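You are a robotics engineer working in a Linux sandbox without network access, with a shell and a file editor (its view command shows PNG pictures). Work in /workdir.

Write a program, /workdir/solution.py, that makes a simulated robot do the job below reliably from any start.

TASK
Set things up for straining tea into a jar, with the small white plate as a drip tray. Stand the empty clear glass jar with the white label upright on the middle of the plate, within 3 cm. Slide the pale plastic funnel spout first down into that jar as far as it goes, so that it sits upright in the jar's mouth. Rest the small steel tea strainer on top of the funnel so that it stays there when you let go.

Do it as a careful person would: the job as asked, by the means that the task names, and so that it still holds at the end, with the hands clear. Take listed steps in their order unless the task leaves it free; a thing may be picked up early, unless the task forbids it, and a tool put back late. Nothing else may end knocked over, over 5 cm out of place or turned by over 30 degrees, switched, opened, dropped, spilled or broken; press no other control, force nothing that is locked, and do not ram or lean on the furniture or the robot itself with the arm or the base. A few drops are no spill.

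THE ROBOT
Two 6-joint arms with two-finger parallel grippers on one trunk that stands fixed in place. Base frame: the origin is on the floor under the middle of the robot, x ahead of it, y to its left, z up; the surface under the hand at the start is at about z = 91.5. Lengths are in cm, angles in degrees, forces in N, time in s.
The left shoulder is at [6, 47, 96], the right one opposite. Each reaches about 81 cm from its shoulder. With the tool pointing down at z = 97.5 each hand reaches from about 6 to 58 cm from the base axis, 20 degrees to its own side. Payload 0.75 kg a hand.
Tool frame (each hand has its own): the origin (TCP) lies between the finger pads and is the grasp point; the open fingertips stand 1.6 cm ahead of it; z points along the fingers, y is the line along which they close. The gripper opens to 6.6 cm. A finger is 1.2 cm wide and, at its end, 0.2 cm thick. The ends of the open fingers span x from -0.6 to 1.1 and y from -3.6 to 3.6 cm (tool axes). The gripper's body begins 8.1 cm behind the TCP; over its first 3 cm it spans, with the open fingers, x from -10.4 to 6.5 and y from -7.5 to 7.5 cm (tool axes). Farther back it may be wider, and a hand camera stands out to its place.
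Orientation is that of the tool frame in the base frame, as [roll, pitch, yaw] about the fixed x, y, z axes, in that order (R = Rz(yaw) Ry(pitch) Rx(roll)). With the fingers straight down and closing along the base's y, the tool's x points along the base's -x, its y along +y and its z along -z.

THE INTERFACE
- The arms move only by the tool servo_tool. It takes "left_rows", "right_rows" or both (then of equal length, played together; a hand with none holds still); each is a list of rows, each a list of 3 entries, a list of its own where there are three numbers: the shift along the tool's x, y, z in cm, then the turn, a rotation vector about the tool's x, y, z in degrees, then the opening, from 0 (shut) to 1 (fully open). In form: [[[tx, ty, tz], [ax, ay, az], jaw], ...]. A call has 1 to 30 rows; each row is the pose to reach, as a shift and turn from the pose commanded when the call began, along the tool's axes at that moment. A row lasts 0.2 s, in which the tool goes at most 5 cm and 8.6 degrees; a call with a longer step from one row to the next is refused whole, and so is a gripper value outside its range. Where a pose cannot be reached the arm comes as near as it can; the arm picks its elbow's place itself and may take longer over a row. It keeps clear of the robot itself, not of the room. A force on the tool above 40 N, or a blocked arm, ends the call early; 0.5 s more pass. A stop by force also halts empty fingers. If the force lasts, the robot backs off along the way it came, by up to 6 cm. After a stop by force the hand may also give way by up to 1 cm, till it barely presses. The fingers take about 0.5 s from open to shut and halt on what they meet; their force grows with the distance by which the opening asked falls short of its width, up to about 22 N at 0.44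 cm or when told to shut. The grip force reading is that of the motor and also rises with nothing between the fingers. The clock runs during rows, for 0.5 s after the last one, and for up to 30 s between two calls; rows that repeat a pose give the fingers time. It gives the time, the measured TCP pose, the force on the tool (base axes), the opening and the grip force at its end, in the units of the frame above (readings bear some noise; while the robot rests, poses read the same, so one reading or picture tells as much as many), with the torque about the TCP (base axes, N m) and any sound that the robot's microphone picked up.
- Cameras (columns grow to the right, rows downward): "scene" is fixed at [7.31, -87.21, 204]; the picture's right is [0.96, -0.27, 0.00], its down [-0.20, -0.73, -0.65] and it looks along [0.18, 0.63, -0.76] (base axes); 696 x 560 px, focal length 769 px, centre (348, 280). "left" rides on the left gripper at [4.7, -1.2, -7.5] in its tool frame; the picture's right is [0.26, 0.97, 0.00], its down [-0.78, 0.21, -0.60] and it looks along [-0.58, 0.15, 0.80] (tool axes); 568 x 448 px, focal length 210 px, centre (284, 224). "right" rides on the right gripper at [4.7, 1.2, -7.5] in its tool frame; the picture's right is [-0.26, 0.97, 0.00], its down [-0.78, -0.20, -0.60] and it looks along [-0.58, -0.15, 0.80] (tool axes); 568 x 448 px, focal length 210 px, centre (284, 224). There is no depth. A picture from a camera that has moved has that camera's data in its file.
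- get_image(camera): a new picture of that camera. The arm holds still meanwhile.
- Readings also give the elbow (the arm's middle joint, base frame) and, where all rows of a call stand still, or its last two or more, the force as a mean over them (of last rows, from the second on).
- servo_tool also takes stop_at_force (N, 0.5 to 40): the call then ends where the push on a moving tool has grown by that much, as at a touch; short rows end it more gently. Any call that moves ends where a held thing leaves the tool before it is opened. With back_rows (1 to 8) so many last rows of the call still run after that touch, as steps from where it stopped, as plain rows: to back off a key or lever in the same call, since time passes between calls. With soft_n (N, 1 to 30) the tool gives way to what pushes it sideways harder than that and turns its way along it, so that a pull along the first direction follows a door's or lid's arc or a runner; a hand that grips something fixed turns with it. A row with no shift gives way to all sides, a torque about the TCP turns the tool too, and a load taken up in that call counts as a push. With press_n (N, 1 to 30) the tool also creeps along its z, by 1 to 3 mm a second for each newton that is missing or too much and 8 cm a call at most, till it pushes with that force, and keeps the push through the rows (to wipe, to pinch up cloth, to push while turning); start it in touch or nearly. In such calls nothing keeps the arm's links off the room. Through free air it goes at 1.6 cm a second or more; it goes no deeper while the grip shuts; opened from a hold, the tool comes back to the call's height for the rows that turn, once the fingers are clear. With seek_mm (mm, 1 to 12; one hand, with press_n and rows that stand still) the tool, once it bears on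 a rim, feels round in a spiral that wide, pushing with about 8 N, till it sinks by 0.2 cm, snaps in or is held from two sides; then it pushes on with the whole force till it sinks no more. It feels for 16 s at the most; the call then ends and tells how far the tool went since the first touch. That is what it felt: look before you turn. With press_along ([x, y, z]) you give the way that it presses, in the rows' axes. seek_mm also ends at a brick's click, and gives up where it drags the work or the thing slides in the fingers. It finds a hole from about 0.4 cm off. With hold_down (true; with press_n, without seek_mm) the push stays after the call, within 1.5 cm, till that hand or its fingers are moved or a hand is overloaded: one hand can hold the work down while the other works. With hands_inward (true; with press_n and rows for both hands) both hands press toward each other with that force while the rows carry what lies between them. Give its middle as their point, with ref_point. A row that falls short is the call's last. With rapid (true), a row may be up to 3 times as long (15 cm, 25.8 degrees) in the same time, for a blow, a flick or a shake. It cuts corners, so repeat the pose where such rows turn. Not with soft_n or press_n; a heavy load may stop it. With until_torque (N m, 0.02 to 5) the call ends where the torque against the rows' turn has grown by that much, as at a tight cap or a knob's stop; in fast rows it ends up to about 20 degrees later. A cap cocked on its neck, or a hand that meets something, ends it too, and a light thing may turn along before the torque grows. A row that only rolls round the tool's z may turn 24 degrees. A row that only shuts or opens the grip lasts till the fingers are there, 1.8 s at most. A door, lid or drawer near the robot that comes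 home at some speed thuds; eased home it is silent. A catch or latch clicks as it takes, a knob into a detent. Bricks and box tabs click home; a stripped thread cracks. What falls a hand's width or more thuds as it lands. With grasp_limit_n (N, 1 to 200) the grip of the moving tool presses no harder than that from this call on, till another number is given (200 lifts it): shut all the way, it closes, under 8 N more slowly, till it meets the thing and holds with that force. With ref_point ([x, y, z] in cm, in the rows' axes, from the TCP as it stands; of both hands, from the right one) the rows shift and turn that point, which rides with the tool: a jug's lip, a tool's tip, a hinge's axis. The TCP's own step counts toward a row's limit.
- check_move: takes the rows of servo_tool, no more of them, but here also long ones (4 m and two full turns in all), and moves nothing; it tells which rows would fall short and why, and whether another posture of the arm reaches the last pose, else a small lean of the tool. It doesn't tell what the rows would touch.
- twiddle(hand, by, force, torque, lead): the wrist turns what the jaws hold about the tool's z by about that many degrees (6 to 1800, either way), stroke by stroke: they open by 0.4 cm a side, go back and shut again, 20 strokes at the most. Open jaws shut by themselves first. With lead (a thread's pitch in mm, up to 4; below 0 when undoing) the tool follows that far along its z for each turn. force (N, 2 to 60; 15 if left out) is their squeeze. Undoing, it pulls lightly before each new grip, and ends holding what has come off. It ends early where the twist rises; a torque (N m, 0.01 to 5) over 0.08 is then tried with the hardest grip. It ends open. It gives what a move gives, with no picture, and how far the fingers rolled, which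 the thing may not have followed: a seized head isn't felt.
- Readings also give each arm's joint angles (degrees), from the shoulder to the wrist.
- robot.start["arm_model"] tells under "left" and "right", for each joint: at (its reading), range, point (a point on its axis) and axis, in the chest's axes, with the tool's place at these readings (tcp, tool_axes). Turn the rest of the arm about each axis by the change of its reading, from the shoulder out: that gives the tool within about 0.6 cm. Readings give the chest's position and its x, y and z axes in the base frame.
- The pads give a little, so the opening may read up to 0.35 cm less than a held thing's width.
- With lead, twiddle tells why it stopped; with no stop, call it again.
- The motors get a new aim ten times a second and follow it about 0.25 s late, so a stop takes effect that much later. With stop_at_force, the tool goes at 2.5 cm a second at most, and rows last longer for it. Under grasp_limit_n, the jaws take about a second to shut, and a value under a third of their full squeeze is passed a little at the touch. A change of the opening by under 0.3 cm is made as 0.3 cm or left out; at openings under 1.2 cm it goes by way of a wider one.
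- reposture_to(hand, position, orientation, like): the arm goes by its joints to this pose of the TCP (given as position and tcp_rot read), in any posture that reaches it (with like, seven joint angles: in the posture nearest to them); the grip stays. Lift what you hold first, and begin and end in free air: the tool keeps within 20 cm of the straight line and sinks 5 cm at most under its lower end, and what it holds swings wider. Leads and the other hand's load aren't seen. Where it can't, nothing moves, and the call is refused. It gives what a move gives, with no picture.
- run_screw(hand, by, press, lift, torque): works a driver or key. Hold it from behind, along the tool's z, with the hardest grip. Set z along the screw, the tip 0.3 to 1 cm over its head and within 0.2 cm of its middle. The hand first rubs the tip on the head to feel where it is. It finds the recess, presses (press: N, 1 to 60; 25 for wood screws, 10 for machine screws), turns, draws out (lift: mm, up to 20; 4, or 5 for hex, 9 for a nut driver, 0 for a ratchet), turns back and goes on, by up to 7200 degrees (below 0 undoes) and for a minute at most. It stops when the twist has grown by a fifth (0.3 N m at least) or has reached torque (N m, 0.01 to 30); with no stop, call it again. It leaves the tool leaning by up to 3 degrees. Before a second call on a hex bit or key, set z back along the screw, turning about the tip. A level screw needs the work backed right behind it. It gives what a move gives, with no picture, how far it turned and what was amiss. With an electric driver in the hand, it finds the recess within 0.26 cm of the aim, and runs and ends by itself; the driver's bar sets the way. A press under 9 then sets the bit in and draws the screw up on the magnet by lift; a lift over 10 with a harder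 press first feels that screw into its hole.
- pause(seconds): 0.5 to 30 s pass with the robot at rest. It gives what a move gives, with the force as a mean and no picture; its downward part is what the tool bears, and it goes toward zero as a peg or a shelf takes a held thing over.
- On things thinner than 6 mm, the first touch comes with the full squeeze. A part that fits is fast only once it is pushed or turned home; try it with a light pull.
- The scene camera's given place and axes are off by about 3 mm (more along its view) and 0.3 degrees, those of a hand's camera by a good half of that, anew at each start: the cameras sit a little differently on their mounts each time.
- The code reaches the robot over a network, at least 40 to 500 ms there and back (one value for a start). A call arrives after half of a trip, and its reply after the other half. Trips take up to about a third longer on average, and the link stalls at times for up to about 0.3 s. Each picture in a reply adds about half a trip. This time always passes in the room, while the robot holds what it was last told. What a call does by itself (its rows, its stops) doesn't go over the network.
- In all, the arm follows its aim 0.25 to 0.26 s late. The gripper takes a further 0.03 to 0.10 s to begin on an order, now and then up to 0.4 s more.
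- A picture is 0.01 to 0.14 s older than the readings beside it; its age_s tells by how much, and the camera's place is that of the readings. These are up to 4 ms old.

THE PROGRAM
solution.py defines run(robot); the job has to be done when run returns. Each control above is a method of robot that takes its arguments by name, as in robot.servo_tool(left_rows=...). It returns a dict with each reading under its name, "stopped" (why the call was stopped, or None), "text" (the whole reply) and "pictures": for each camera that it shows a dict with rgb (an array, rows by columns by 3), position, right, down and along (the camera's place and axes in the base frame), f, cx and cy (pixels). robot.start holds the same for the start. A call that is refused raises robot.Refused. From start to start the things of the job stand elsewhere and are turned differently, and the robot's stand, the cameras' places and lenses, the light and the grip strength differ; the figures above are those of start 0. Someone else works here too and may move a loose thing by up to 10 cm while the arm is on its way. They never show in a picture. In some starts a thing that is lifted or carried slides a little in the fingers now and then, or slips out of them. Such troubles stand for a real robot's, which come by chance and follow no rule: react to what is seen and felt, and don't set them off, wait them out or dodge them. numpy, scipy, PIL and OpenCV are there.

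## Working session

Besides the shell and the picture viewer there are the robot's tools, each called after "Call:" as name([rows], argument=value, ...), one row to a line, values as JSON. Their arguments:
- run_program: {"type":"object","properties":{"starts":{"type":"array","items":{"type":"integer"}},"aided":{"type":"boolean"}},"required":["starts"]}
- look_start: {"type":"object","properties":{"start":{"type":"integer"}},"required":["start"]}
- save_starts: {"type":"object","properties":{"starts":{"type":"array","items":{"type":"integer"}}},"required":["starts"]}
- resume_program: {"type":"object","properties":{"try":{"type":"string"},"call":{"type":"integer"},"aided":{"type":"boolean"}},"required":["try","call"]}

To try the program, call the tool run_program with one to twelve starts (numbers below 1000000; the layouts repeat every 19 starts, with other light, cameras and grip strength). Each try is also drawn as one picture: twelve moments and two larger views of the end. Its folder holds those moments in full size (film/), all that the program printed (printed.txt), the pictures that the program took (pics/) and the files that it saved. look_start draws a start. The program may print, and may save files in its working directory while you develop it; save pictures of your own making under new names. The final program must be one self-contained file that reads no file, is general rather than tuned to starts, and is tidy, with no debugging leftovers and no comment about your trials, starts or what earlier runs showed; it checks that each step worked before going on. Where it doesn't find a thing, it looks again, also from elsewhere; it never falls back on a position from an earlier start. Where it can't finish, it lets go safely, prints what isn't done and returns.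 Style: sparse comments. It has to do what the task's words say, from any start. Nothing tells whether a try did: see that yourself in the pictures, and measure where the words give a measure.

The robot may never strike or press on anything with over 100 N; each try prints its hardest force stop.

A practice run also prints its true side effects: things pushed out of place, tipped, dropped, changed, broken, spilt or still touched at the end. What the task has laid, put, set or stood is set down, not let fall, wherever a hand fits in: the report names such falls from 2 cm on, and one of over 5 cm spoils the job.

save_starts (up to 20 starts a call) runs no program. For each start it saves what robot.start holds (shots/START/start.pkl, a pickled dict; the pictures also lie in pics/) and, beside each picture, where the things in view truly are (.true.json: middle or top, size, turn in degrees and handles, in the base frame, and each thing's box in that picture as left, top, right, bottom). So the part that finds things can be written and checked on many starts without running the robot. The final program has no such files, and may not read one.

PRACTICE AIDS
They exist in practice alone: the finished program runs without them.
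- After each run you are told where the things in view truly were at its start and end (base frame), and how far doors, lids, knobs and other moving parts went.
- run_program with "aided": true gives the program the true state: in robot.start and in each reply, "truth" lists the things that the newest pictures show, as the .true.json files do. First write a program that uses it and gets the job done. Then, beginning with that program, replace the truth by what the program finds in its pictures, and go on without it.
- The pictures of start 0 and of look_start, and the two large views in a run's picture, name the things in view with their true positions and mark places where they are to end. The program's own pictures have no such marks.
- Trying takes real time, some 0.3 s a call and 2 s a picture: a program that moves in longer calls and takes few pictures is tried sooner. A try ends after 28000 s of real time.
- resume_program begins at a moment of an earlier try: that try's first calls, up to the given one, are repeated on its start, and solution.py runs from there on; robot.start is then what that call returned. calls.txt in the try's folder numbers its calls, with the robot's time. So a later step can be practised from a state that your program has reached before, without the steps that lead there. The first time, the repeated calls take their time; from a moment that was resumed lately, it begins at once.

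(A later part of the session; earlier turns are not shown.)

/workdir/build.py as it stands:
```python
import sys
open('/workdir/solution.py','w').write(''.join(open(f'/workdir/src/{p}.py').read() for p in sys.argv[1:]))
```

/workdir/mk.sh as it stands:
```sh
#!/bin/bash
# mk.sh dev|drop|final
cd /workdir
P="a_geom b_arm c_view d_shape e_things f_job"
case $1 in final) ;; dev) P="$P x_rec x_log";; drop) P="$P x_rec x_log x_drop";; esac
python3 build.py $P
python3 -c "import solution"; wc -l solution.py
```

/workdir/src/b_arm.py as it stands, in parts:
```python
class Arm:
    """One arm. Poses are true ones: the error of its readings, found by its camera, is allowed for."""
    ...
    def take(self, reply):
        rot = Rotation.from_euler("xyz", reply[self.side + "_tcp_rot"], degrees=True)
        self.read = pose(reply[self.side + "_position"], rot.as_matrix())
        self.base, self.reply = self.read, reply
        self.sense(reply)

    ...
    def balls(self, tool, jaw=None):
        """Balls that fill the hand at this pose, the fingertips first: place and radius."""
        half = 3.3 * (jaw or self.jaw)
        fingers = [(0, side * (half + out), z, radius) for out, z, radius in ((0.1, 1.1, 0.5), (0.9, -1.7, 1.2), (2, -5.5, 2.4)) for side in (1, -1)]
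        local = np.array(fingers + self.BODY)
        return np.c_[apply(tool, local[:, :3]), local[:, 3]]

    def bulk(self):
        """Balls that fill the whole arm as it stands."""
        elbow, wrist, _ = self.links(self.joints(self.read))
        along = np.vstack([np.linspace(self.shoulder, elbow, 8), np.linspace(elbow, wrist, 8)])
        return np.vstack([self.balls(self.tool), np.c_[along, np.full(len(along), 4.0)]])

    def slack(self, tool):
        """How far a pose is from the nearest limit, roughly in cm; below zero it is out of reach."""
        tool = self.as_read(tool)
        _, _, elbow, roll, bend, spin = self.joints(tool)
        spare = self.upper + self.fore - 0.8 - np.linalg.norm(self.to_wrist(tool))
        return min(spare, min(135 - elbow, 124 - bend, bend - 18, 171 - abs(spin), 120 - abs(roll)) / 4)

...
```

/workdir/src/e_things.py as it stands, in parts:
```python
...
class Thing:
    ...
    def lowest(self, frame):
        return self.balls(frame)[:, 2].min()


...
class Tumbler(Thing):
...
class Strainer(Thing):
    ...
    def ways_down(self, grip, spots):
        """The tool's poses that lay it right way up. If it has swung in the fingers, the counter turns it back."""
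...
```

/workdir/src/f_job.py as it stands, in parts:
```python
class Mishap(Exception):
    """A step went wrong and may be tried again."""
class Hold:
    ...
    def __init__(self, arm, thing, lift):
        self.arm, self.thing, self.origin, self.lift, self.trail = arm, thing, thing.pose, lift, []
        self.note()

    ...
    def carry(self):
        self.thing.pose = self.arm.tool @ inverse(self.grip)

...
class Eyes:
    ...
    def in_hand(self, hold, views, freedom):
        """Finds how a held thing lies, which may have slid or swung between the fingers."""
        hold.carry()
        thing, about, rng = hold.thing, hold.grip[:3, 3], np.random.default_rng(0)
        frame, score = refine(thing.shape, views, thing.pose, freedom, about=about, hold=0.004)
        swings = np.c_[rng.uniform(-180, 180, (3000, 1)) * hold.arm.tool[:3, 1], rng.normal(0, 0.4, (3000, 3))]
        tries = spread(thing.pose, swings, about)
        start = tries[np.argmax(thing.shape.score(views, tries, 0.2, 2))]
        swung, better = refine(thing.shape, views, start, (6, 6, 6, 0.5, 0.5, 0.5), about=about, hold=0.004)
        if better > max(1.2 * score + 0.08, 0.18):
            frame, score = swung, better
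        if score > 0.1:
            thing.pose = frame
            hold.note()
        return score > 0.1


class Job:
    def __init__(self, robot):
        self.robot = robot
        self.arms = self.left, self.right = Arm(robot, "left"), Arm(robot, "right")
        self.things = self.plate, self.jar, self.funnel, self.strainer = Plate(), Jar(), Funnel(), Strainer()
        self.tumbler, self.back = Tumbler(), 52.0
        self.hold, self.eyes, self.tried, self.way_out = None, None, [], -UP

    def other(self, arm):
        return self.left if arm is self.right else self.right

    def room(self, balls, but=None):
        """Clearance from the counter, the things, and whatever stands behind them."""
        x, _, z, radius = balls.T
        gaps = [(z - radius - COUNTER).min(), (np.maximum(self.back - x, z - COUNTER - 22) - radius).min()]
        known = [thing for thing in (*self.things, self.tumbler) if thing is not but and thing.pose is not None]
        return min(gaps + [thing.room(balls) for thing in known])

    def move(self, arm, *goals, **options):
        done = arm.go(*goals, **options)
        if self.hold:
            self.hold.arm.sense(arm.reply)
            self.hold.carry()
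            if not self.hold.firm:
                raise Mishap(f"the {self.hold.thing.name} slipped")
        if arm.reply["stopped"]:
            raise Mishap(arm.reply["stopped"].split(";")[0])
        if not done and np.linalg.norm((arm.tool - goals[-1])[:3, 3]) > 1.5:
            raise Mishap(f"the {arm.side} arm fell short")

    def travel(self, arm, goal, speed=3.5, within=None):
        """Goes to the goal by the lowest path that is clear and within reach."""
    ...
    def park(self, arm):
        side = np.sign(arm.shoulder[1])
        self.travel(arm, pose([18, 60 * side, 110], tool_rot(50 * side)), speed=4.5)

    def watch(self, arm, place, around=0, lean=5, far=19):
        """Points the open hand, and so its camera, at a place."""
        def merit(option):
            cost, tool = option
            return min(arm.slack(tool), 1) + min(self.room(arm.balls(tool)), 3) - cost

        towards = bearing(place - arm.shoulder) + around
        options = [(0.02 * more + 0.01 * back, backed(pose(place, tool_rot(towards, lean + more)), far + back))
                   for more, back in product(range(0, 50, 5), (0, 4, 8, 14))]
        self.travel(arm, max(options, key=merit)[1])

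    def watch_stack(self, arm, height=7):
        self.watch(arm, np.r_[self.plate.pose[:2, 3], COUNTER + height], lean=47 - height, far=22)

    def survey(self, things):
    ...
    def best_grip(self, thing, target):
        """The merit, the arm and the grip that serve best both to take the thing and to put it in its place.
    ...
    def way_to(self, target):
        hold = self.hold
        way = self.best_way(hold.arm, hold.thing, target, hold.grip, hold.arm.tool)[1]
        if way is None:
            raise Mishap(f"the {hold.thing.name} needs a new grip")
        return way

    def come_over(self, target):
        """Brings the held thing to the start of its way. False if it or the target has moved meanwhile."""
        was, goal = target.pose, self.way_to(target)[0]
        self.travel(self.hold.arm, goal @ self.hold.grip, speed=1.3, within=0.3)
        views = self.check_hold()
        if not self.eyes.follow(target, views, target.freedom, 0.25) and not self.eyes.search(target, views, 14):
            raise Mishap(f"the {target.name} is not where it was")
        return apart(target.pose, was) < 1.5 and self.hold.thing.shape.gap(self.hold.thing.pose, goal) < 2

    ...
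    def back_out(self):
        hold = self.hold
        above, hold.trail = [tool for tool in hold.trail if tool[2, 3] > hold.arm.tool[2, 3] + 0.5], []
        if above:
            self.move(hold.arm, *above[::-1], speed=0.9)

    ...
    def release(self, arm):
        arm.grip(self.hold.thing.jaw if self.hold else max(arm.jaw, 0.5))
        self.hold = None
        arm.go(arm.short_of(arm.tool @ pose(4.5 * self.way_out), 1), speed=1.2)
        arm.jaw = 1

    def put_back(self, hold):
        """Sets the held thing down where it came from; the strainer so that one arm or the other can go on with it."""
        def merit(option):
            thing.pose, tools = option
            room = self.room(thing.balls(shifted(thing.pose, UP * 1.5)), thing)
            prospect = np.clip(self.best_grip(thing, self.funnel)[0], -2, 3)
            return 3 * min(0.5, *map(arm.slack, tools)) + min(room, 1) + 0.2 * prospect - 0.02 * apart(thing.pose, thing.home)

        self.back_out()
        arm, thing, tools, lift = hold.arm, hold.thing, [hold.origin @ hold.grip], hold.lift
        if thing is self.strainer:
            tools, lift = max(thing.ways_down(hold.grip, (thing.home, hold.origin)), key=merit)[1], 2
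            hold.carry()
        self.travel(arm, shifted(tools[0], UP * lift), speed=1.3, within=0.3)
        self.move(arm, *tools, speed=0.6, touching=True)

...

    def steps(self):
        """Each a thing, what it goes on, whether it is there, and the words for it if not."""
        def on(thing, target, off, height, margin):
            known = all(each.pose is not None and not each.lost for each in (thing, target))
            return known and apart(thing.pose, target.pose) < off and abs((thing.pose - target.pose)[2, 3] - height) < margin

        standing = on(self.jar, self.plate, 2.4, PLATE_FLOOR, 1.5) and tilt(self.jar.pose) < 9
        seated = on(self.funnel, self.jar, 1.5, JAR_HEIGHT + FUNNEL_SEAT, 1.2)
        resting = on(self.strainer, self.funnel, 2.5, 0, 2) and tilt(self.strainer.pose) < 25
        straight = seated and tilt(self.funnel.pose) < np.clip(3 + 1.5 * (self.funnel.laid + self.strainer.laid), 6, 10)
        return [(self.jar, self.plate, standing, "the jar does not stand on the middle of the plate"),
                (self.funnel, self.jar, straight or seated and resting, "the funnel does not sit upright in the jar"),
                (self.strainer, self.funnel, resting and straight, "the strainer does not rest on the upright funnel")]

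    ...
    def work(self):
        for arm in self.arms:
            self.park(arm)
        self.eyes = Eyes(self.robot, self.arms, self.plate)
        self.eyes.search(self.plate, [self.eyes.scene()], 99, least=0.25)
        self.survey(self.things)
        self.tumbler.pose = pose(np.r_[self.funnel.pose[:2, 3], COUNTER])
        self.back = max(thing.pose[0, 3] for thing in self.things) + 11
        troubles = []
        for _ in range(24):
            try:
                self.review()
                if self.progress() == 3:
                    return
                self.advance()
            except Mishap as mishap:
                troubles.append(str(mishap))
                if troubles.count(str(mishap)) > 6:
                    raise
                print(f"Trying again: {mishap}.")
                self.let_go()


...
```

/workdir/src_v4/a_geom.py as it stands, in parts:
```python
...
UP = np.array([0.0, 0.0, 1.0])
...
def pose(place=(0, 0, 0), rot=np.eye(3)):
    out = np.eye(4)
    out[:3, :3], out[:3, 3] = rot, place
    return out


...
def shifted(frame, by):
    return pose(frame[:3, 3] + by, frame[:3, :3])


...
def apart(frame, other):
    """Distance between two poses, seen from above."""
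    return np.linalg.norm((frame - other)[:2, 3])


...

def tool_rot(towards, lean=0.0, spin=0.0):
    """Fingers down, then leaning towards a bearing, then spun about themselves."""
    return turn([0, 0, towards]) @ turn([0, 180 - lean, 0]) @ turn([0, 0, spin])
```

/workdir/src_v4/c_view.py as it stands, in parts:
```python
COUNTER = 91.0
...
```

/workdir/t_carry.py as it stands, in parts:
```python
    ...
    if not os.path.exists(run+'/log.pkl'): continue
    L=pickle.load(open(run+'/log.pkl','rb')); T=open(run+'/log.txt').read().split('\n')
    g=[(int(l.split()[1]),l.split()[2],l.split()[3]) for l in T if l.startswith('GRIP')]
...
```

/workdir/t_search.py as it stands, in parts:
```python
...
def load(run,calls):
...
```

View /workdir/pics/m.png

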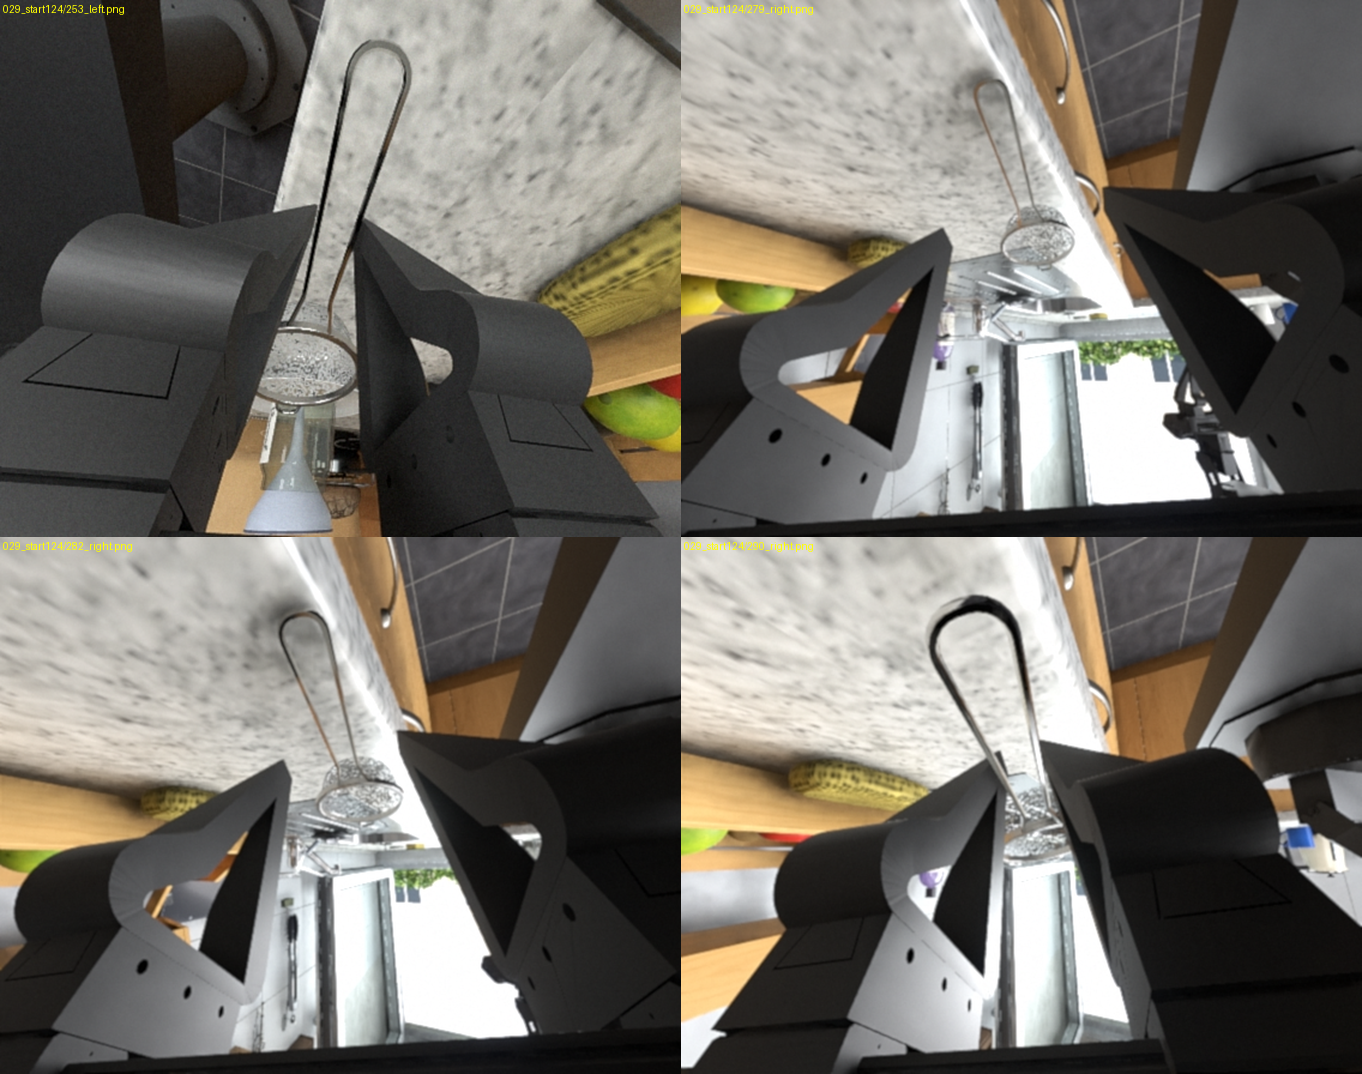

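```bash
cd /workdir && grep -H "slack -" runs/0{1[4-9],2[0-8]}*/log.txt | cut -c1-190 | sed 's/runs\///; s/\/log.txt//' | head -60
```

```text
014_start10:go 72 left t188.1 n3 [ 38.52 -11.26 105.05] err [-0.14 -0.18  0.17] slack -0.5 F [-7. 11. -4.] o 0.34  
014_start7:go 71 right t171.8 n3 [ 36.88   3.13 108.61] err [-0.03  0.2  -0.03] slack -0.2 F [-15. -21. -12.] o 0.47  
016_start35:go 69 right t141.4 n3 [ 31.49   3.03 107.19] err [ 0.27  0.28 -1.48] slack -0.5 F [ 3. 11. -1.] o 0.35  
017_start1001:go 72 right t167.3 n2 [ 38.42  -1.44 108.66] err [ 0.   -0.04  1.98] slack -0.0 F [-5. -8. -1.] o 0.35  
017_start3303:go 103 right t250.8 n1 [ 28.13 -16.43 103.01] err [ 0.15 -0.2   3.58] slack -5.0 F [4. 0. 4.] o 0.17  
017_start3303:go 105 right t254.9 n1 [ 24.47 -20.28 104.41] err [-0.02 -0.13 -0.44] slack -1.0 F [7. 9. 2.] o 3.28  
017_start3303:go 127 right t309.4 n3 [ 35.99 -22.88 110.84] err [-2.4  -1.74  3.35] slack -7.1 F [-14.  -4.   2.] o 0.32  
017_start3303:go 129 right t312.8 n1 [ 36.56 -22.96 110.38] err [-3.12  3.62  1.13] slack -1.1 F [-14.  -2.   3.] o 3.32  
017_start4605:go 96 right t215.1 n3 [ 37.39   2.88 108.67] err [0.11 0.13 0.05] slack -0.0 F [-16. -23. -12.] o 0.36  
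018_start1001:go 69 right t152.6 n3 [ 38.05  -1.11 108.86] err [0.08 0.08 0.04] slack -0.2 F [-14. -20. -13.] o 0.3  
018_start30:go 100 right t207.3 n3 [ 36.64   7.59 109.38] err [-0.12 -0.31  0.71] slack -1.2 F [-5. -9. -3.] o 0.35  
024_start117:go 68 right t165.1 n3 [ 36.46   3.52 108.65] err [0.02 0.14 0.03] slack -0.4 F [-14. -19. -10.] o 0.44  
```

```bash
cd /workdir && cp -r src src_v5 && python3 - <<'E'
p='src/f_job.py'; s=open(p).read()
def sub(a,b):
    global s
    assert s.count(a)==1,(s.count(a),a); s=s.replace(a,b)
sub("""        self.arm, self.thing, self.origin, self.lift, self.trail = arm, thing, thing.pose, lift, []
""","""        self.arm, self.thing, self.lift, self.trail = arm, thing, lift, []
        self.origin, self.taken_at = thing.pose, arm.tool
""")
sub("""        if better > max(1.2 * score + 0.08, 0.18):
""","""        hangs = COUNTER - 1.5 < thing.lowest(swung) < thing.lowest(thing.pose) + 1
        if hangs and better > max(1.2 * score + 0.08, 0.18):
""")
sub("""    def move(self, arm, *goals, **options):
        done""","""    def move(self, arm, *goals, **options):
        if arm.slack(goals[-1]) < -2:
            raise Mishap(f"the {arm.side} arm cannot reach that far")
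        done""")
a=s.index("    def put_back(self, hold):"); b=s.index("    def steps(self):")
s=s[:a]+'''    def way_back(self, hold):
        """The tool's poses that set the held thing down again; the strainer so that one arm or the other can go on with it."""
        def merit(option):
            thing.pose, tools = option
            room = self.room(thing.balls(shifted(thing.pose, UP * 1.5)), thing)
            prospect = np.clip(self.best_grip(thing, self.funnel)[0], -2, 3)
            return 3 * min(0.5, *map(hold.arm.slack, tools)) + min(room, 1) + 0.2 * prospect - 0.02 * apart(thing.pose, thing.home)

        thing = hold.thing
        if thing is not self.strainer:
            return [shifted(hold.origin @ hold.grip, UP * z) for z in (hold.lift, 0)]
        tools = max(thing.ways_down(hold.grip, (thing.home, hold.origin)), key=merit)[1]
        hold.carry()
        return [shifted(tools[0], UP * 2), *tools]

    def put_back(self, hold):
        for over, *down in (self.way_back(hold), [shifted(hold.taken_at, UP * hold.lift), hold.taken_at]):
            if hold.firm and min(map(hold.arm.slack, down)) > -1:
                with suppress(Mishap):
                    self.back_out()
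                    self.travel(hold.arm, over, speed=1.3, within=0.3)
                    self.move(hold.arm, *down, speed=0.6, touching=True)
                    return

    def let_go(self):
        """Frees the fingers without dropping anything."""
        if self.hold:
            if self.hold.firm:
                self.put_back(self.hold)
            self.hold.thing.lost = True
        for arm in self.arms:
            if arm.jaw < 1:
                self.release(arm)

'''+s[b:]
open(p,'w').write(s)
E
python3 build.py a_geom b_arm c_view d_shape e_things f_job x_rec x_log x_resume && python3 -c "import solution"; wc -l src/f_job.py
```

```text
460 src/f_job.py
```

Call:
resume_program(try="026_start124", call=171, aided=true)

```text
start 124: the program ran to its end; ended at 614 s after 85 calls; force stops 0; side effects: plate was pushed out of place; picture: runs/030_start124/film.png
truly, at the start (base frame, cm): glass jar middle [48.2, 8.0, 96.7], turned -99.0 degrees; side plate middle [41.0, -10.0, 92.0], turned -90.0 degrees; funnel middle [46.0, -28.0, 99.0], turned -90.0 degrees; glass jar top [48.2, 8.0, 91.4], turned -99.0 degrees; tea strainer middle [33.3, 15.5, 93.4], turned -83.0 degrees; tumbler middle [46.0, -28.0, 95.6], turned -90.0 degrees; salt lid middle [62.8, -21.2, 104.8], turned -142.0 degrees; teapot lid middle [57.8, 61.6, 92.5], turned -80.0 degrees; blender plug middle [56.2, -4.3, 92.7], turned -58.0 degrees; scouring sponge middle [53.0, 21.0, 92.4]; salt canister middle [62.8, -21.2, 98.1], turned -142.0 degrees
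truly, at the end (base frame, cm): glass jar middle [40.9, -14.9, 97.3], turned -105.0 degrees; side plate middle [40.7, -15.6, 92.0], turned -88.0 degrees; funnel middle [40.7, -15.1, 99.6], turned -87.0 degrees; glass jar top [40.9, -14.9, 92.0], turned -105.0 degrees; tea strainer middle [32.7, 15.3, 93.1], turned 54.0 degrees; scouring sponge middle [53.0, 21.0, 92.4]; blender plug middle [56.2, -4.3, 92.7], turned -58.0 degrees; tomato middle [60.4, 17.4, 95.4], turned 110.0 degrees; apricot middle [59.3, 21.6, 94.9], turned -90.0 degrees; lime middle [64.6, 11.2, 96.0], turned -89.0 degrees; tomato middle [62.0, 25.7, 95.5], turned 160.0 degrees; cutlery drawer middle [51.1, 35.2, 77.5], slid to 0.0 (shut 0.0, open 37.0); utensil drawer middle [51.1, -14.5, 77.5], slid to 0.0 (shut 0.0, open 37.0); courgette middle [68.1, 3.2, 95.0], turned -90.0 degrees; ginger root middle [68.0, 19.1, 94.5], turned -105.0 degrees; tomato middle [70.7, 4.0, 112.0], turned 61.0 degrees
truly, parts that move: utensil drawer slides from 0 (shut) to 370 (open) mm: 0 at the start, 0 to 0 on the way, 0 at the end; front left ring knob turns from 0 (shut) to 180 (open) degrees: 0 at the start, 0 to 0 on the way, 0 at the end; front right ring knob turns from 0 (shut) to 180 (open) degrees: 0 at the start, 0 to 0 on the way, 0 at the end; rear left ring knob turns from 0 (shut) to 180 (open) degrees: 0 at the start, 0 to 0 on the way, 0 at the end; rear right ring knob turns from 0 (shut) to 180 (open) degrees: 0 at the start, 0 to 0 on the way, 0 at the end; oven heat knob turns from 0 (shut) to 220 (open) degrees: 0 at the start, 0 to 0 on the way, 0 at the end; oven lamp knob turns from 0 (shut) to 60 (open) degrees: 0 at the start, 0 to 0 on the way, 0 at the end; cutlery drawer slides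 from 0 (shut) to 370 (open) mm: 0 at the start, 0 to 0 on the way, 0 at the end
Trying again: the strainer needs a new grip.
Trying again: the left arm fell short.
Trying again: the left arm fell short.
Trying again: the left arm fell short.
Trying again: the left arm fell short.
Trying again: the left arm fell short.
Trying again: the left arm fell short.
Stopping: the left arm fell short.
Not done: the strainer does not rest on the upright funnel.
tilts [0, 0, 3, 6]
```

```bash
cd /workdir && cut -c1-200 runs/030_start124/log.txt | grep -v "^  pic" | sed -n 20,100p
```

```text
  follow True 1.63 [ 0.91  0.72 -0.  ] funnel [ 41.25 -14.29 106.42] yaw -0 up [1. 2.] ask 3 | d [0.39 0.52 0.03] yaw -87.0 tilt 3
go 25 right t484.0 n1 [ 18.03 -59.43 109.7 ] err [ 0.03  0.57 -0.3 ] slack 5.6 F [ -3.   5. -10.] o 6.55  
go 26 left t487.0 n1 [ 34.3   12.96 111.89] err [ 0.2   0.06 -0.81] slack 3.0 F [ 14. -17.  10.] o 6.59  
  search True [0.45, 0.45, 0.27, 0.27, 0.23, 0.17] [0.36 0.09] strainer [34.21 11.55 94.79] yaw -83 up [-2. 15.] ask 1 | d [0.32 0.7  0.04] yaw -83.0 tilt 0 1s
PLAN strainer left [-8.   0.   0.6] z [ 0.03 -0.18 -0.98] -5.2 0s
go 29 left t491.2 n1 [ 33.15  21.04 102.47] err [0.18 0.04 0.34] slack 11.8 F [11. -9.  3.] o 6.59  
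  search True [0.58, 0.58, 0.58, 0.18, 0.17, 0.16] [0.52 0.06] strainer [34.26 11.5  94.68] yaw -82 up [-3. 14.] ask 1 | d [ 0.33  0.66 -0.03] yaw -83.0 tilt 0 1s
  follow True 0.52 [0.52] strainer [34.25 11.49 94.74] yaw -82 up [-3. 14.] ask 1 | d [0.32 0.65 0.02] yaw -83.0 tilt 0
go 32 left t495.5 n1 [32.99 20.   97.69] err [-0.01 -0.03  0.27] slack 10.2 F [1. 1. 6.] o 4.6  
  search True [0.6, 0.59, 0.29, 0.29, 0.29, 0.26] [0.53 0.07] strainer [34.26 11.5  94.64] yaw -82 up [-5. 14.] ask 3 | d [ 0.34  0.66 -0.07] yaw -83.0 tilt 0 1s
  follow True 0.52 [0.52] strainer [34.25 11.52 94.65] yaw -82 up [-5. 14.] ask 3 | d [ 0.33  0.69 -0.06] yaw -83.0 tilt 0
go 35 left t500.1 n2 [33.04 19.4  93.28] err [-0.14  0.05  0.06] slack 9.1 F [ 1. -1.  6.] o 4.6  
go 36 left t501.3 n1 [33.26 19.24 93.23] err [ 0.08 -0.11  0.01] slack 9.1 F [-10.  10.  -2.] o 4.6  
GRIP 37 left 0 1.69 23.8
go 38 left t504.6 n1 [33.33 19.17 97.06] err [ 0.08 -0.06 -0.19] slack 10.4 F [ 1. -1. -9.] o 1.69  
  in_hand True 0.28 [0.28] 0.29 strainer [34.24 11.33 98.12] yaw -83 up [-4. 13.] ask 2 | d [ 0.36  0.63 -0.16] yaw -83.0 tilt 3
!! MISHAP in put the strainer needs a new grip
go 42 left t517.9 n1 [32.98 12.88 95.59] err [ 0.02 -0.06  0.04] slack 9.1 F [ 2. -2.  5.] o 1.69  
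go 43 left t521.1 n8 [32.89 13.05 93.43] err [-0.07  0.11 -0.12] slack 9.6 F [ 2. -5. 12.] o 1.69  
GRIP 44 left 0.7 4.6 0.0
go 45 left t524.4 n1 [32.83 12.23 97.87] err [ 0.09  0.07 -0.64] slack 7.5 F [ 1. -1. -8.] o 4.6  
go 46 left t531.1 n1 [ 34.07  -2.86 115.56] err [-0.1  -0.06  0.71] slack 3.6 F [-10.  18. -12.] o 6.59  
go 47 right t536.8 n1 [ 30.79 -24.94 114.49] err [ 0.13 -0.32 -0.36] slack 9.0 F [-8. -5. -8.] o 6.55  
  follow True 1.49 [0.56 0.51 0.42] plate [ 41.1  -15.11  90.95] yaw 0 up [-0.  0.] ask 0 | d [ 0.4   0.49 -0.05] yaw -88.0 tilt 0
  follow True 0.7 [0.37 0.19 0.14] jar [ 41.07 -14.36  91.91] yaw 75 up [ 1. -1.] ask 2 | d [0.31 0.49 0.31] yaw -105.0 tilt 0
  follow True 1.61 [0.88 0.73 0.01] funnel [ 41.34 -14.32 106.38] yaw -0 up [2. 2.] ask 3 | d [ 0.44  0.5  -0.01] yaw -87.0 tilt 3
go 51 right t546.0 n1 [ 18.21 -59.59 109.75] err [ 0.21  0.41 -0.25] slack 5.6 F [ -3.   6. -10.] o 6.55  
go 52 left t548.9 n1 [ 33.98  22.56 114.4 ] err [-0.25  0.13 -0.53] slack 4.5 F [ 10. -10.   5.] o 6.59  
go 54 left t552.7 n1 [ 33.2   21.19 115.38] err [ 0.05 -0.15  0.45] slack 4.6 F [-3.  3. -9.] o 6.59  
  search True [0.98, 0.98, 0.97, 0.96, 0.96, 0.95] [0.45 0.49 0.03] strainer [33.93 20.3  94.8 ] yaw 78 up [ -3. -14.] ask 1 | d [0.02 0.09 0.14] yaw 77.0 tilt 3 3s
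go 57 left t559.5 n1 [ 33.61  22.1  112.43] err [ 0.11  0.04 -0.56] slack 5.4 F [10. -9. 10.] o 6.59  
  search True [0.49, 0.48, 0.47, 0.46, 0.33, 0.2] [0.44 0.04] strainer [34.13 20.46 94.98] yaw 77 up [ -3. -12.] ask 2 | d [0.15 0.23 0.47] yaw 77.0 tilt 3 1s
PLAN strainer right [-8.   0.   0.6] z [ 0.14  0.6  -0.79] 5.1 0s
go 60 left t567.5 n1 [ 18.12  60.63 109.75] err [ 0.12  0.63 -0.25] slack 5.5 F [-5. -5. -7.] o 6.59  
go 61 right t574.2 n1 [ 30.98   7.07 100.13] err [-0.08 -0.29 -0.87] slack 6.7 F [-10. -18.  -4.] o 6.55  
  search True [0.53, 0.53, 0.52, 0.24, 0.06, -0.0] [0.25 0.28] strainer [34.12 20.39 94.27] yaw 77 up [ -1. -13.] ask 2 | d [ 0.17  0.17 -0.3 ] yaw 77.0 tilt 3 1s
  follow True 0.28 [0.28] strainer [34.12 20.36 94.25] yaw 77 up [ -1. -13.] ask 2 | d [ 0.17  0.14 -0.32] yaw 77.0 tilt 3
go 64 right t578.3 n1 [31.84 10.12 96.42] err [-0.07  0.07  0.09] slack 5.6 F [-10. -17.   0.] o 4.65  
  search True [0.55, 0.53, 0.21, 0.12, 0.12, 0.07] [0.3  0.25] strainer [34.05 20.62 94.56] yaw 78 up [ -4. -15.] ask 1 | d [ 0.22  0.42 -0.2 ] yaw 77.0 tilt 3 1s
  follow True 0.31 [0.31] strainer [34.06 20.37 94.65] yaw 78 up [ -4. -15.] ask 1 | d [ 0.23  0.18 -0.1 ] yaw 77.0 tilt 3
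go 67 right t582.9 n2 [32.5  12.82 93.17] err [0.02 0.17 0.03] slack 4.2 F [ -8. -19.   0.] o 4.67  
go 68 right t584.1 n1 [32.49 12.84 93.16] err [0.01 0.19 0.02] slack 4.2 F [ 7. 15.  4.] o 4.65  
GRIP 69 right 0 1.46 24.3
go 71 right t589.0 n1 [31.77 12.95 97.17] err [-0.06  0.02 -0.04] slack 5.2 F [ -1.  -0. -10.] o 1.46  
  in_hand True 0.2 [0.2] 0.12 strainer [33.09 20.9  98.28] yaw 81 up [ -6. -11.] ask 5 | d [ 0.35  0.3  -0.32] yaw 78.0 tilt 8
go 73 left t596.0 n1 [ 32.07   3.41 117.22] err [-1.38  4.98 -1.33] slack 3.9 F [-8. 13. -8.] o 6.59  
!! MISHAP in move the left arm fell short
go 75 right t601.0 n1 [31.3  12.87 96.24] err [-0.01 -0.06  0.05] slack 4.6 F [-4. -8.  2.] o 1.46  
go 76 right t604.2 n8 [31.57 13.37 93.8 ] err [0.1  0.18 0.37] slack 2.9 F [-11. -25.  -2.] o 1.44  
GRIP 77 right 0.7 4.65 0.0
go 78 right t607.1 n1 [30.78 11.52 95.67] err [ 0.25  0.47 -3.03] slack 4.0 F [12. 24.  1.] o 4.65  
go 79 left t608.2 n1 [ 32.22   3.14 117.16] err [-1.93  5.94  2.31] slack 3.4 F [-8. 13. -9.] o 6.59  
!! MISHAP in move the left arm fell short
go 80 left t609.2 n1 [ 32.23   3.12 117.18] err [-1.92  5.92  2.33] slack 3.4 F [-8. 12. -9.] o 6.59  
!! MISHAP in move the left arm fell short
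go 81 left t610.2 n1 [ 32.24   3.11 117.2 ] err [-1.91  5.91  2.35] slack 3.4 F [-8. 12. -8.] o 6.59  
!! MISHAP in move the left arm fell short
go 82 left t611.2 n1 [ 32.26   3.09 117.24] err [-1.89  5.89  2.39] slack 3.4 F [-7. 11. -7.] o 6.59  
!! MISHAP in move the left arm fell short
go 83 left t612.2 n1 [ 32.27   3.08 117.25] err [-1.88  5.88  2.4 ] slack 3.4 F [-6.  9. -6.] o 6.59  
!! MISHAP in move the left arm fell short
go 84 left t613.3 n1 [ 32.28   3.07 117.26] err [-1.87  5.87  2.41] slack 3.4 F [-6.  9. -6.] o 6.59  
!! MISHAP in move the left arm fell short
go 85 left t614.4 n1 [ 32.28   3.06 117.27] err [ 14.28 -56.94   7.27] slack 5.5 F [-5.  9. -5.] o 6.59  
!! MISHAP in move the left arm fell short
END side plate [40.7, -15.6, 92.0] 0
END glass jar [40.9, -14.9, 97.3] 0
END funnel [40.7, -15.1, 99.6] 3
END tea strainer [32.7, 15.3, 93.1] 6
```

```bash
cd /workdir && python3 - <<'E'
import pickle
L=pickle.load(open('runs/030_start124/log.pkl','rb'))
for i in (71,72,73,76,78,79,85):
    n,k,r=L[i]
    t=r['text'].split('\n')
    print(i,n,[ (a,len(b)) for a,b in k.items() if isinstance(b,list)], '|', ' / '.join(x for x in t if not any(x.startswith(p) for p in ('left_','right_','chest','time','truth')))[:700])
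    print('    ', r.get('left_position'), r.get('left_elbow'), r.get('left_joint angles'), r.get('right_position'), r.get('right_elbow'))
E
ls runs/030_start124/film
```

```text
71 servo_tool [('right_rows', 3)] | right joints allow a turn about the tool's z of: [190.0, -150.0]
     [18.03, 60.92, 109.95] [-0.99, 39.22, 124.69] [-48.1, -31.3, 0.0, 111.4, -1.0, 101.8, 0.2] [31.5, 13.03, 97.1] [15.9, -26.6, 116.5]
72 get_image [] | taken
     None None None None None
73 servo_tool [('left_rows', 27)] | left hand out of reach, approached as far as the arm can: row 25 (row 25: the arm would meet the other arm; short by 2.5 cm and 5.0 degrees) / left joints allow a turn about the tool's z of: [40.0, -70.0]
     [31.84, 3.57, 117.26] [10.51, 38.99, 125.2] [60.6, 6.3, 0.0, 68.8, -3.9, 66.8, 8.2] [31.44, 13.14, 97.49] [15.91, -26.7, 116.62]
76 servo_tool [('right_rows', 12)] | right joints allow a turn about the tool's z of: [160.0, -190.0]
     [31.94, 3.45, 117.38] [10.5, 38.88, 125.09] [60.6, 6.4, 0.0, 68.5, -3.9, 66.6, 8.2] [31.29, 13.45, 93.73] [15.41, -23.69, 113.41]
78 servo_tool [('right_rows', 6)] | right hand out of reach, approached as far as the arm can: row 4 (row 4: the arm would meet the other arm; short by 0.4 cm and 0.0 degrees) / right joints allow a turn about the tool's z of: [160.0, -190.0]
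     [31.92, 3.43, 117.38] [10.59, 38.9, 125.11] [60.6, 6.5, 0.0, 68.4, -3.9, 66.6, 8.2] [30.5, 11.6, 95.6] [14.79, -25.21, 115.61]
79 servo_tool [('left_rows', 3)] | left hand out of reach, approached as far as the arm can: row 1 (row 1: the arm would meet the other arm; short by 3.8 cm and 4.0 degrees) / left joints allow a turn about the tool's z of: [0.0, -90.0]
     [31.99, 3.3, 117.2] [10.61, 38.69, 125.09] [60.6, 6.8, 0.0, 68.2, -3.9, 66.6, 8.2] [30.48, 11.57, 95.6] [14.79, -25.21, 115.61]
85 servo_tool [('left_rows', 25)] | left hand out of reach, approached as far as the arm can: row 1 (row 1: the arm would meet the other arm; short by 2.8 cm and 5.0 degrees) / left joints allow a turn about the tool's z of: [0.0, -90.0]
     [32.05, 3.22, 117.31] [10.7, 38.7, 125.1] [60.6, 6.9, 0.0, 68.0, -3.9, 66.6, 8.2] [30.42, 11.52, 95.7] [14.71, -25.3, 115.7]
00_408s.png
01_421s.png
02_421s.png
03_450s.png
04_476s.png
05_488s.png
06_496s.png
07_522s.png
08_554s.png
09_575s.png
10_579s.png
11_614s.png
```

View /workdir/runs/030_start124/film.png

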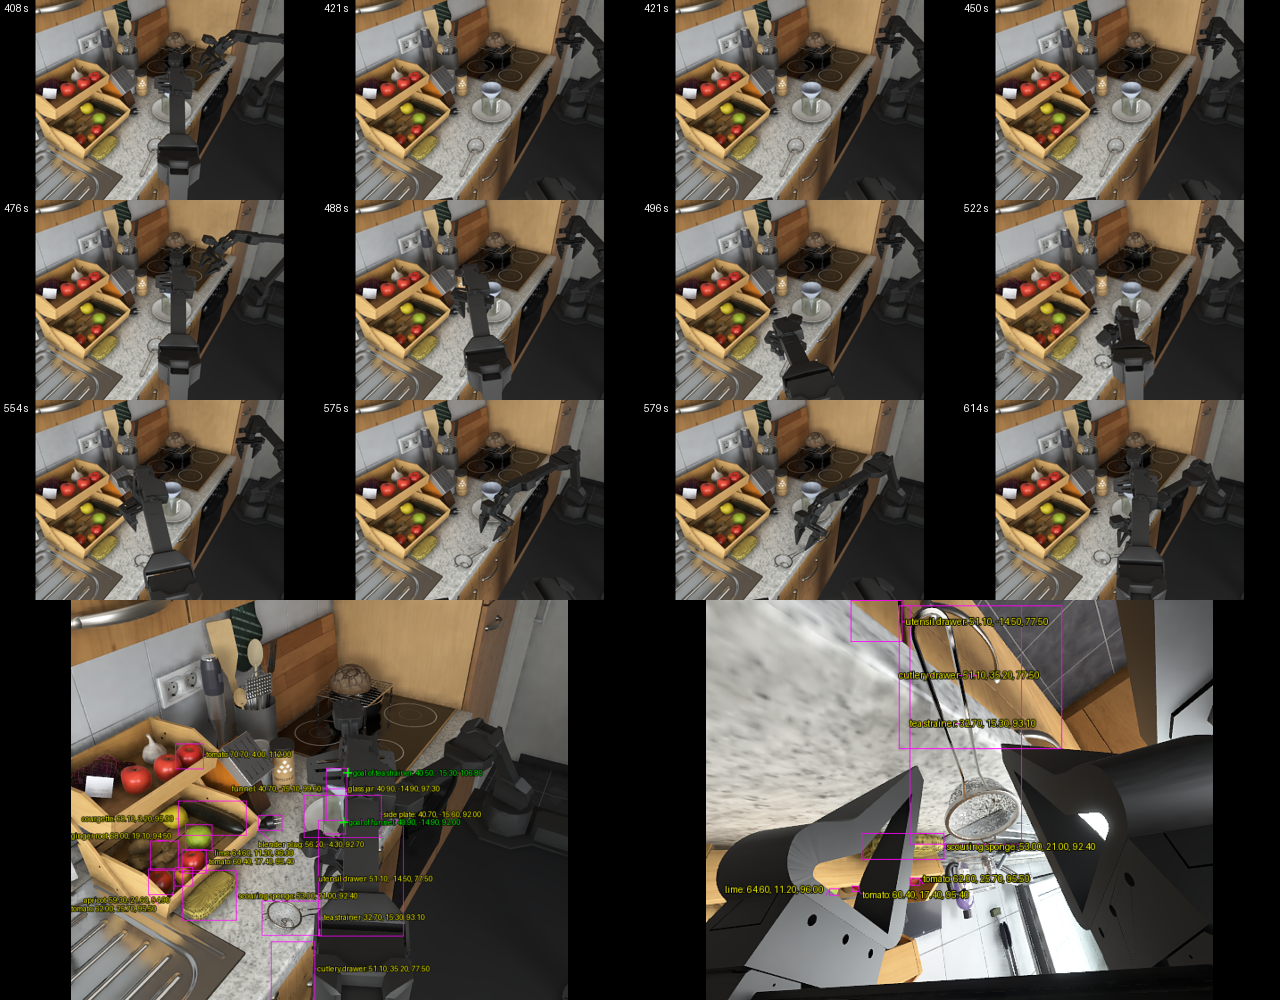

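```bash
cd /workdir && cat > t_gap.py <<'E'
import pickle, sys, os, numpy as np, types
g={}; exec(''.join(open(f'src/{p}.py').read() for p in 'a_geom b_arm c_view'.split()),g); Arm=g['Arm']
S=pickle.load(open('runs/028_start124/log.pkl','rb'))[0][2]
for run in sys.argv[1:]:
    if not os.path.exists(run+'/log.pkl'): continue
    L=pickle.load(open(run+'/log.pkl','rb')); A=[Arm(types.SimpleNamespace(start=S),s) for s in ('left','right')]; out=[]
    for i,(n,k,r) in enumerate(L):
        if n!='servo_tool': continue
        for a in A: a.take(r); a.jaw=max(a.opening/6.6,.01)
        a,b=(x.bulk() for x in A); d=np.linalg.norm(a[:,None,:3]-b[:,:3],axis=2)-a[:,None,3]-b[:,3]
        j=np.unravel_index(d.argmin(),d.shape)
        out.append((round(float(d.min()),1),i,tuple(map(int,j)),'MEET' if 'other arm' in r['text'] else ''))
    print(run[5:],sorted(out)[:3],[o for o in out if o[3]][:3])
E
python3 t_gap.py runs/0{17,18,22,24,28,29,30}*
```

```text
017_start1000 [(-0.4, 76, (3, 12), ''), (-0.3, 75, (3, 12), ''), (0.3, 77, (5, 12), '')] []
017_start1001 [(2.5, 72, (5, 12), ''), (5.2, 68, (12, 12), ''), (8.0, 64, (12, 12), '')] []
017_start2400 [(-1.7, 92, (12, 12), ''), (-0.8, 96, (5, 12), ''), (-0.8, 101, (3, 12), '')] []
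017_start2601 [(1.8, 63, (9, 0), ''), (2.0, 62, (9, 0), ''), (2.8, 67, (9, 0), '')] []
017_start3303 [(2.3, 190, (9, 0), ''), (2.7, 194, (9, 0), ''), (3.6, 198, (9, 0), '')] []
017_start3604 [(7.0, 140, (3, 12), ''), (7.2, 125, (12, 12), ''), (7.7, 44, (12, 12), '')] []
017_start4605 [(3.5, 96, (5, 12), ''), (3.8, 101, (5, 12), ''), (3.9, 100, (5, 12), '')] []
018_start1001 [(0.7, 103, (9, 2), ''), (0.7, 104, (9, 2), ''), (2.1, 141, (9, 2), '')] []
018_start28 [(-0.3, 83, (3, 12), ''), (-0.2, 82, (3, 12), ''), (0.3, 78, (5, 12), '')] []
018_start30 [(3.5, 75, (12, 12), ''), (3.5, 105, (3, 12), ''), (3.8, 104, (3, 12), '')] []
018_start31 [(0.4, 73, (3, 12), ''), (0.6, 72, (3, 12), ''), (1.9, 74, (5, 12), '')] []
018_start32 [(1.3, 69, (5, 12), ''), (1.5, 73, (5, 12), ''), (1.5, 74, (5, 12), '')] []
018_start3604 [(5.3, 159, (9, 0), ''), (5.3, 160, (9, 0), ''), (6.1, 44, (12, 12), '')] []
018_start4605 [(2.6, 72, (5, 12), ''), (2.7, 71, (5, 12), ''), (2.9, 73, (12, 12), '')] []
022_start28 [(1.0, 43, (9, 0), ''), (1.1, 37, (9, 0), ''), (1.2, 42, (9, 0), '')] []
022_start33 [(2.8, 64, (12, 12), ''), (3.0, 63, (12, 12), ''), (3.5, 74, (3, 12), '')] []
022_start34 [(0.3, 69, (5, 12), ''), (0.3, 74, (3, 12), ''), (0.5, 73, (5, 12), '')] []
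022_start36 [(0.7, 47, (9, 0), ''), (0.9, 48, (9, 0), ''), (2.5, 52, (9, 0), '')] []
022_start37 [(3.6, 75, (3, 12), ''), (3.9, 74, (5, 12), ''), (4.5, 70, (5, 12), '')] []
022_start38 [(-0.4, 75, (5, 12), ''), (-0.4, 76, (5, 12), ''), (0.5, 71, (5, 12), '')] []
022_start39 [(3.4, 40, (9, 0), ''), (3.5, 41, (9, 0), ''), (3.5, 42, (9, 0), '')] []
024_start115 [(4.1, 40, (9, 0), ''), (4.1, 41, (9, 0), ''), (4.1, 72, (3, 12), '')] []
024_start116 [(-0.8, 72, (3, 12), ''), (-0.8, 73, (3, 12), ''), (-0.5, 68, (3, 12), '')] []
024_start117 [(2.8, 100, (9, 0), ''), (3.0, 96, (9, 2), ''), (3.4, 104, (9, 0), '')] []
024_start118 [(2.3, 67, (5, 12), ''), (2.3, 71, (5, 12), ''), (2.3, 72, (5, 12), '')] []
024_start119 [(4.5, 40, (12, 1), ''), (4.5, 41, (12, 1), ''), (5.2, 36, (12, 3), '')] []
028_start10 [(1.8, 74, (12, 12), ''), (2.1, 84, (5, 12), ''), (2.1, 85, (5, 12), '')] []
028_start121 [(4.3, 73, (5, 12), ''), (4.4, 74, (5, 12), ''), (5.1, 75, (12, 12), '')] []
028_start124 [(-0.5, 65, (12, 12), ''), (-0.1, 74, (5, 12), ''), (-0.1, 75, (5, 12), '')] []
028_start16 [(1.7, 96, (9, 0), ''), (3.2, 101, (9, 0), ''), (3.2, 102, (9, 0), '')] []
028_start3 [(1.7, 98, (9, 2), ''), (1.8, 97, (9, 2), ''), (3.4, 103, (9, 0), '')] []
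028_start7 [(6.6, 41, (9, 0), ''), (6.6, 74, (5, 12), ''), (6.7, 42, (9, 0), '')] []
029_start124 [(3.1, 82, (1, 12), ''), (3.5, 81, (0, 12), ''), (3.7, 80, (0, 12), '')] []
030_start124 [(-0.1, 73, (1, 28), 'MEET'), (1.0, 78, (1, 28), 'MEET'), (1.0, 79, (1, 28), 'MEET')] [(-0.1, 73, (1, 28), 'MEET'), (1.0, 78, (1, 28), 'MEET'), (1.0, 79, (1, 28), 'MEET')]
```

```bash
cd /workdir && python3 - <<'E'
p='src/f_job.py'; s=open(p).read()
def sub(a,b):
    global s
    assert s.count(a)==1,(s.count(a),a); s=s.replace(a,b)
sub('''    def room(self, balls, but=None):
''','''    def across(self, arm, tool):
        """Whether the hand is then on the other arm's side of the plate."""
        return (self.plate.pose - tool)[1, 3] * np.sign(arm.shoulder[1]) > 6

    def room(self, balls, but=None):
''')
sub('''    def watch(self, arm, place, around=0, lean=5, far=19):
        """Points the open hand, and so its camera, at a place."""
        def merit(option):
            cost, tool = option
            return min(arm.slack(tool), 1) + min(self.room(arm.balls(tool)), 3) - cost
''','''    def watch(self, arm, place, around=0, lean=5, far=19, avoid=()):
        """Points the open hand, and so its camera, at a place. It keeps clear of the other hand at the poses to avoid."""
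        def merit(option):
            cost, tool = option
            gaps = [1 + clearance(arm.balls(tool), self.other(arm).balls(pose_there)) for pose_there in avoid]
            return min(arm.slack(tool), 1) + min(self.room(arm.balls(tool)), 3, *gaps) - cost
''')
sub('''    def watch_stack(self, arm, height=7):
        self.watch(arm, np.r_[self.plate.pose[:2, 3], COUNTER + height], lean=47 - height, far=22)
''','''    def watch_stack(self, arm, height=7, avoid=()):
        self.watch(arm, np.r_[self.plate.pose[:2, 3], COUNTER + height], lean=47 - height, far=22, avoid=avoid)
''')
sub('''        self.way_to(target)
        self.watch_stack(self.other(arm), 12 if target is self.funnel else 7)
''','''        tools = [frame @ hold.grip for frame in self.way_to(target)]
        if self.across(arm, arm.tool):
            self.travel(arm, tools[0], speed=1.3)
        self.watch_stack(self.other(arm), 12 if target is self.funnel else 7, tools)
''')
sub('''            room = self.room(thing.balls(shifted(thing.pose, UP * 1.5)), thing)
            prospect''','''            balls = thing.balls(shifted(thing.pose, UP * 1.5))
            room = min(self.room(balls, thing), balls[:, 0].min() - self.front)
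            prospect''')
sub('''                    self.back_out()
                    self.travel(hold.arm, over''','''                    self.back_out()
                    if self.across(hold.arm, over):
                        self.park(self.other(hold.arm))
                    self.travel(hold.arm, over''')
sub('''            for arm in self.arms:
                self.watch_stack(arm)
''','''            for arm in sorted(self.arms, key=lambda arm: not self.across(arm, arm.tool)):
                self.watch_stack(arm)
''')
sub("self.tumbler, self.back = Tumbler(), 52.0","self.tumbler, self.front, self.back = Tumbler(), 31.0, 52.0")
sub("        self.back = max(thing.pose[0, 3] for thing in self.things) + 11\n","        self.front, self.back = self.plate.pose[0, 3] - 10, max(thing.pose[0, 3] for thing in self.things) + 11\n")
s=s.replace("pose_there","there")
open(p,'w').write(s)
p='src/a_geom.py'; s=open(p).read()
sub('''def tool_rot(''','''def clearance(balls, others):
    return (np.linalg.norm(balls[:, None, :3] - others[:, :3], axis=2) - balls[:, 3:] - others[:, 3]).min()


def tool_rot(''')
open(p,'w').write(s)
E
python3 build.py a_geom b_arm c_view d_shape e_things f_job x_rec x_log x_resume && python3 -c "import solution"; wc -l src/f_job.py
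```

```text
470 src/f_job.py
```

Call:
resume_program(try="026_start124", call=171, aided=true)

```text
start 124: the program ran to its end; ended at 664 s after 99 calls; force stops 0; side effects: plate was pushed out of place; picture: runs/031_start124/film.png
truly, at the start (base frame, cm): glass jar middle [48.2, 8.0, 96.7], turned -99.0 degrees; side plate middle [41.0, -10.0, 92.0], turned -90.0 degrees; funnel middle [46.0, -28.0, 99.0], turned -90.0 degrees; glass jar top [48.2, 8.0, 91.4], turned -99.0 degrees; tea strainer middle [33.3, 15.5, 93.4], turned -83.0 degrees; tumbler middle [46.0, -28.0, 95.6], turned -90.0 degrees; salt lid middle [62.8, -21.2, 104.8], turned -142.0 degrees; teapot lid middle [57.8, 61.6, 92.5], turned -80.0 degrees; blender plug middle [56.2, -4.3, 92.7], turned -58.0 degrees; scouring sponge middle [53.0, 21.0, 92.4]; salt canister middle [62.8, -21.2, 98.1], turned -142.0 degrees
truly, at the end (base frame, cm): glass jar middle [40.9, -14.9, 97.3], turned -105.0 degrees; side plate middle [40.7, -15.6, 92.0], turned -88.0 degrees; funnel middle [40.9, -14.7, 99.6], turned -87.0 degrees; tea strainer middle [39.7, -18.9, 106.3], turned 79.0 degrees; front right ring knob middle [31.4, -62.4, 81.2], turned to 0.0 degrees (shut 0.0, open 180.0); front left ring knob middle [31.4, -55.2, 81.2], turned to 0.0 degrees (shut 0.0, open 180.0); rear left ring knob middle [31.4, -69.6, 81.2], turned to 0.0 degrees (shut 0.0, open 180.0); rear right ring knob middle [31.4, -76.8, 81.2], turned to 0.0 degrees (shut 0.0, open 180.0); oven heat knob middle [31.4, -84.0, 81.2], turned to 0.0 degrees (shut 0.0, open 220.0); oven lamp knob middle [31.4, -91.2, 81.2], turned to 0.0 degrees (shut 0.0, open 60.0)
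truly, parts that move: utensil drawer slides from 0 (shut) to 370 (open) mm: 0 at the start, 0 to 0 on the way, 0 at the end; front left ring knob turns from 0 (shut) to 180 (open) degrees: 0 at the start, 0 to 0 on the way, 0 at the end; front right ring knob turns from 0 (shut) to 180 (open) degrees: 0 at the start, 0 to 0 on the way, 0 at the end; rear left ring knob turns from 0 (shut) to 180 (open) degrees: 0 at the start, 0 to 0 on the way, 0 at the end; rear right ring knob turns from 0 (shut) to 180 (open) degrees: 0 at the start, 0 to 0 on the way, 0 at the end; oven heat knob turns from 0 (shut) to 220 (open) degrees: 0 at the start, 0 to 0 on the way, 0 at the end; oven lamp knob turns from 0 (shut) to 60 (open) degrees: 0 at the start, 0 to 0 on the way, 0 at the end; cutlery drawer slides from 0 (shut) to 370 (open) mm: 0 at the start, 0 to 0 on the way, 0 at the end
Trying again: the strainer needs a new grip.
tilts [0, 0, 3, 11]
```

```bash
cd /workdir; ./mk.sh drop
```

```text
1303 solution.py
```

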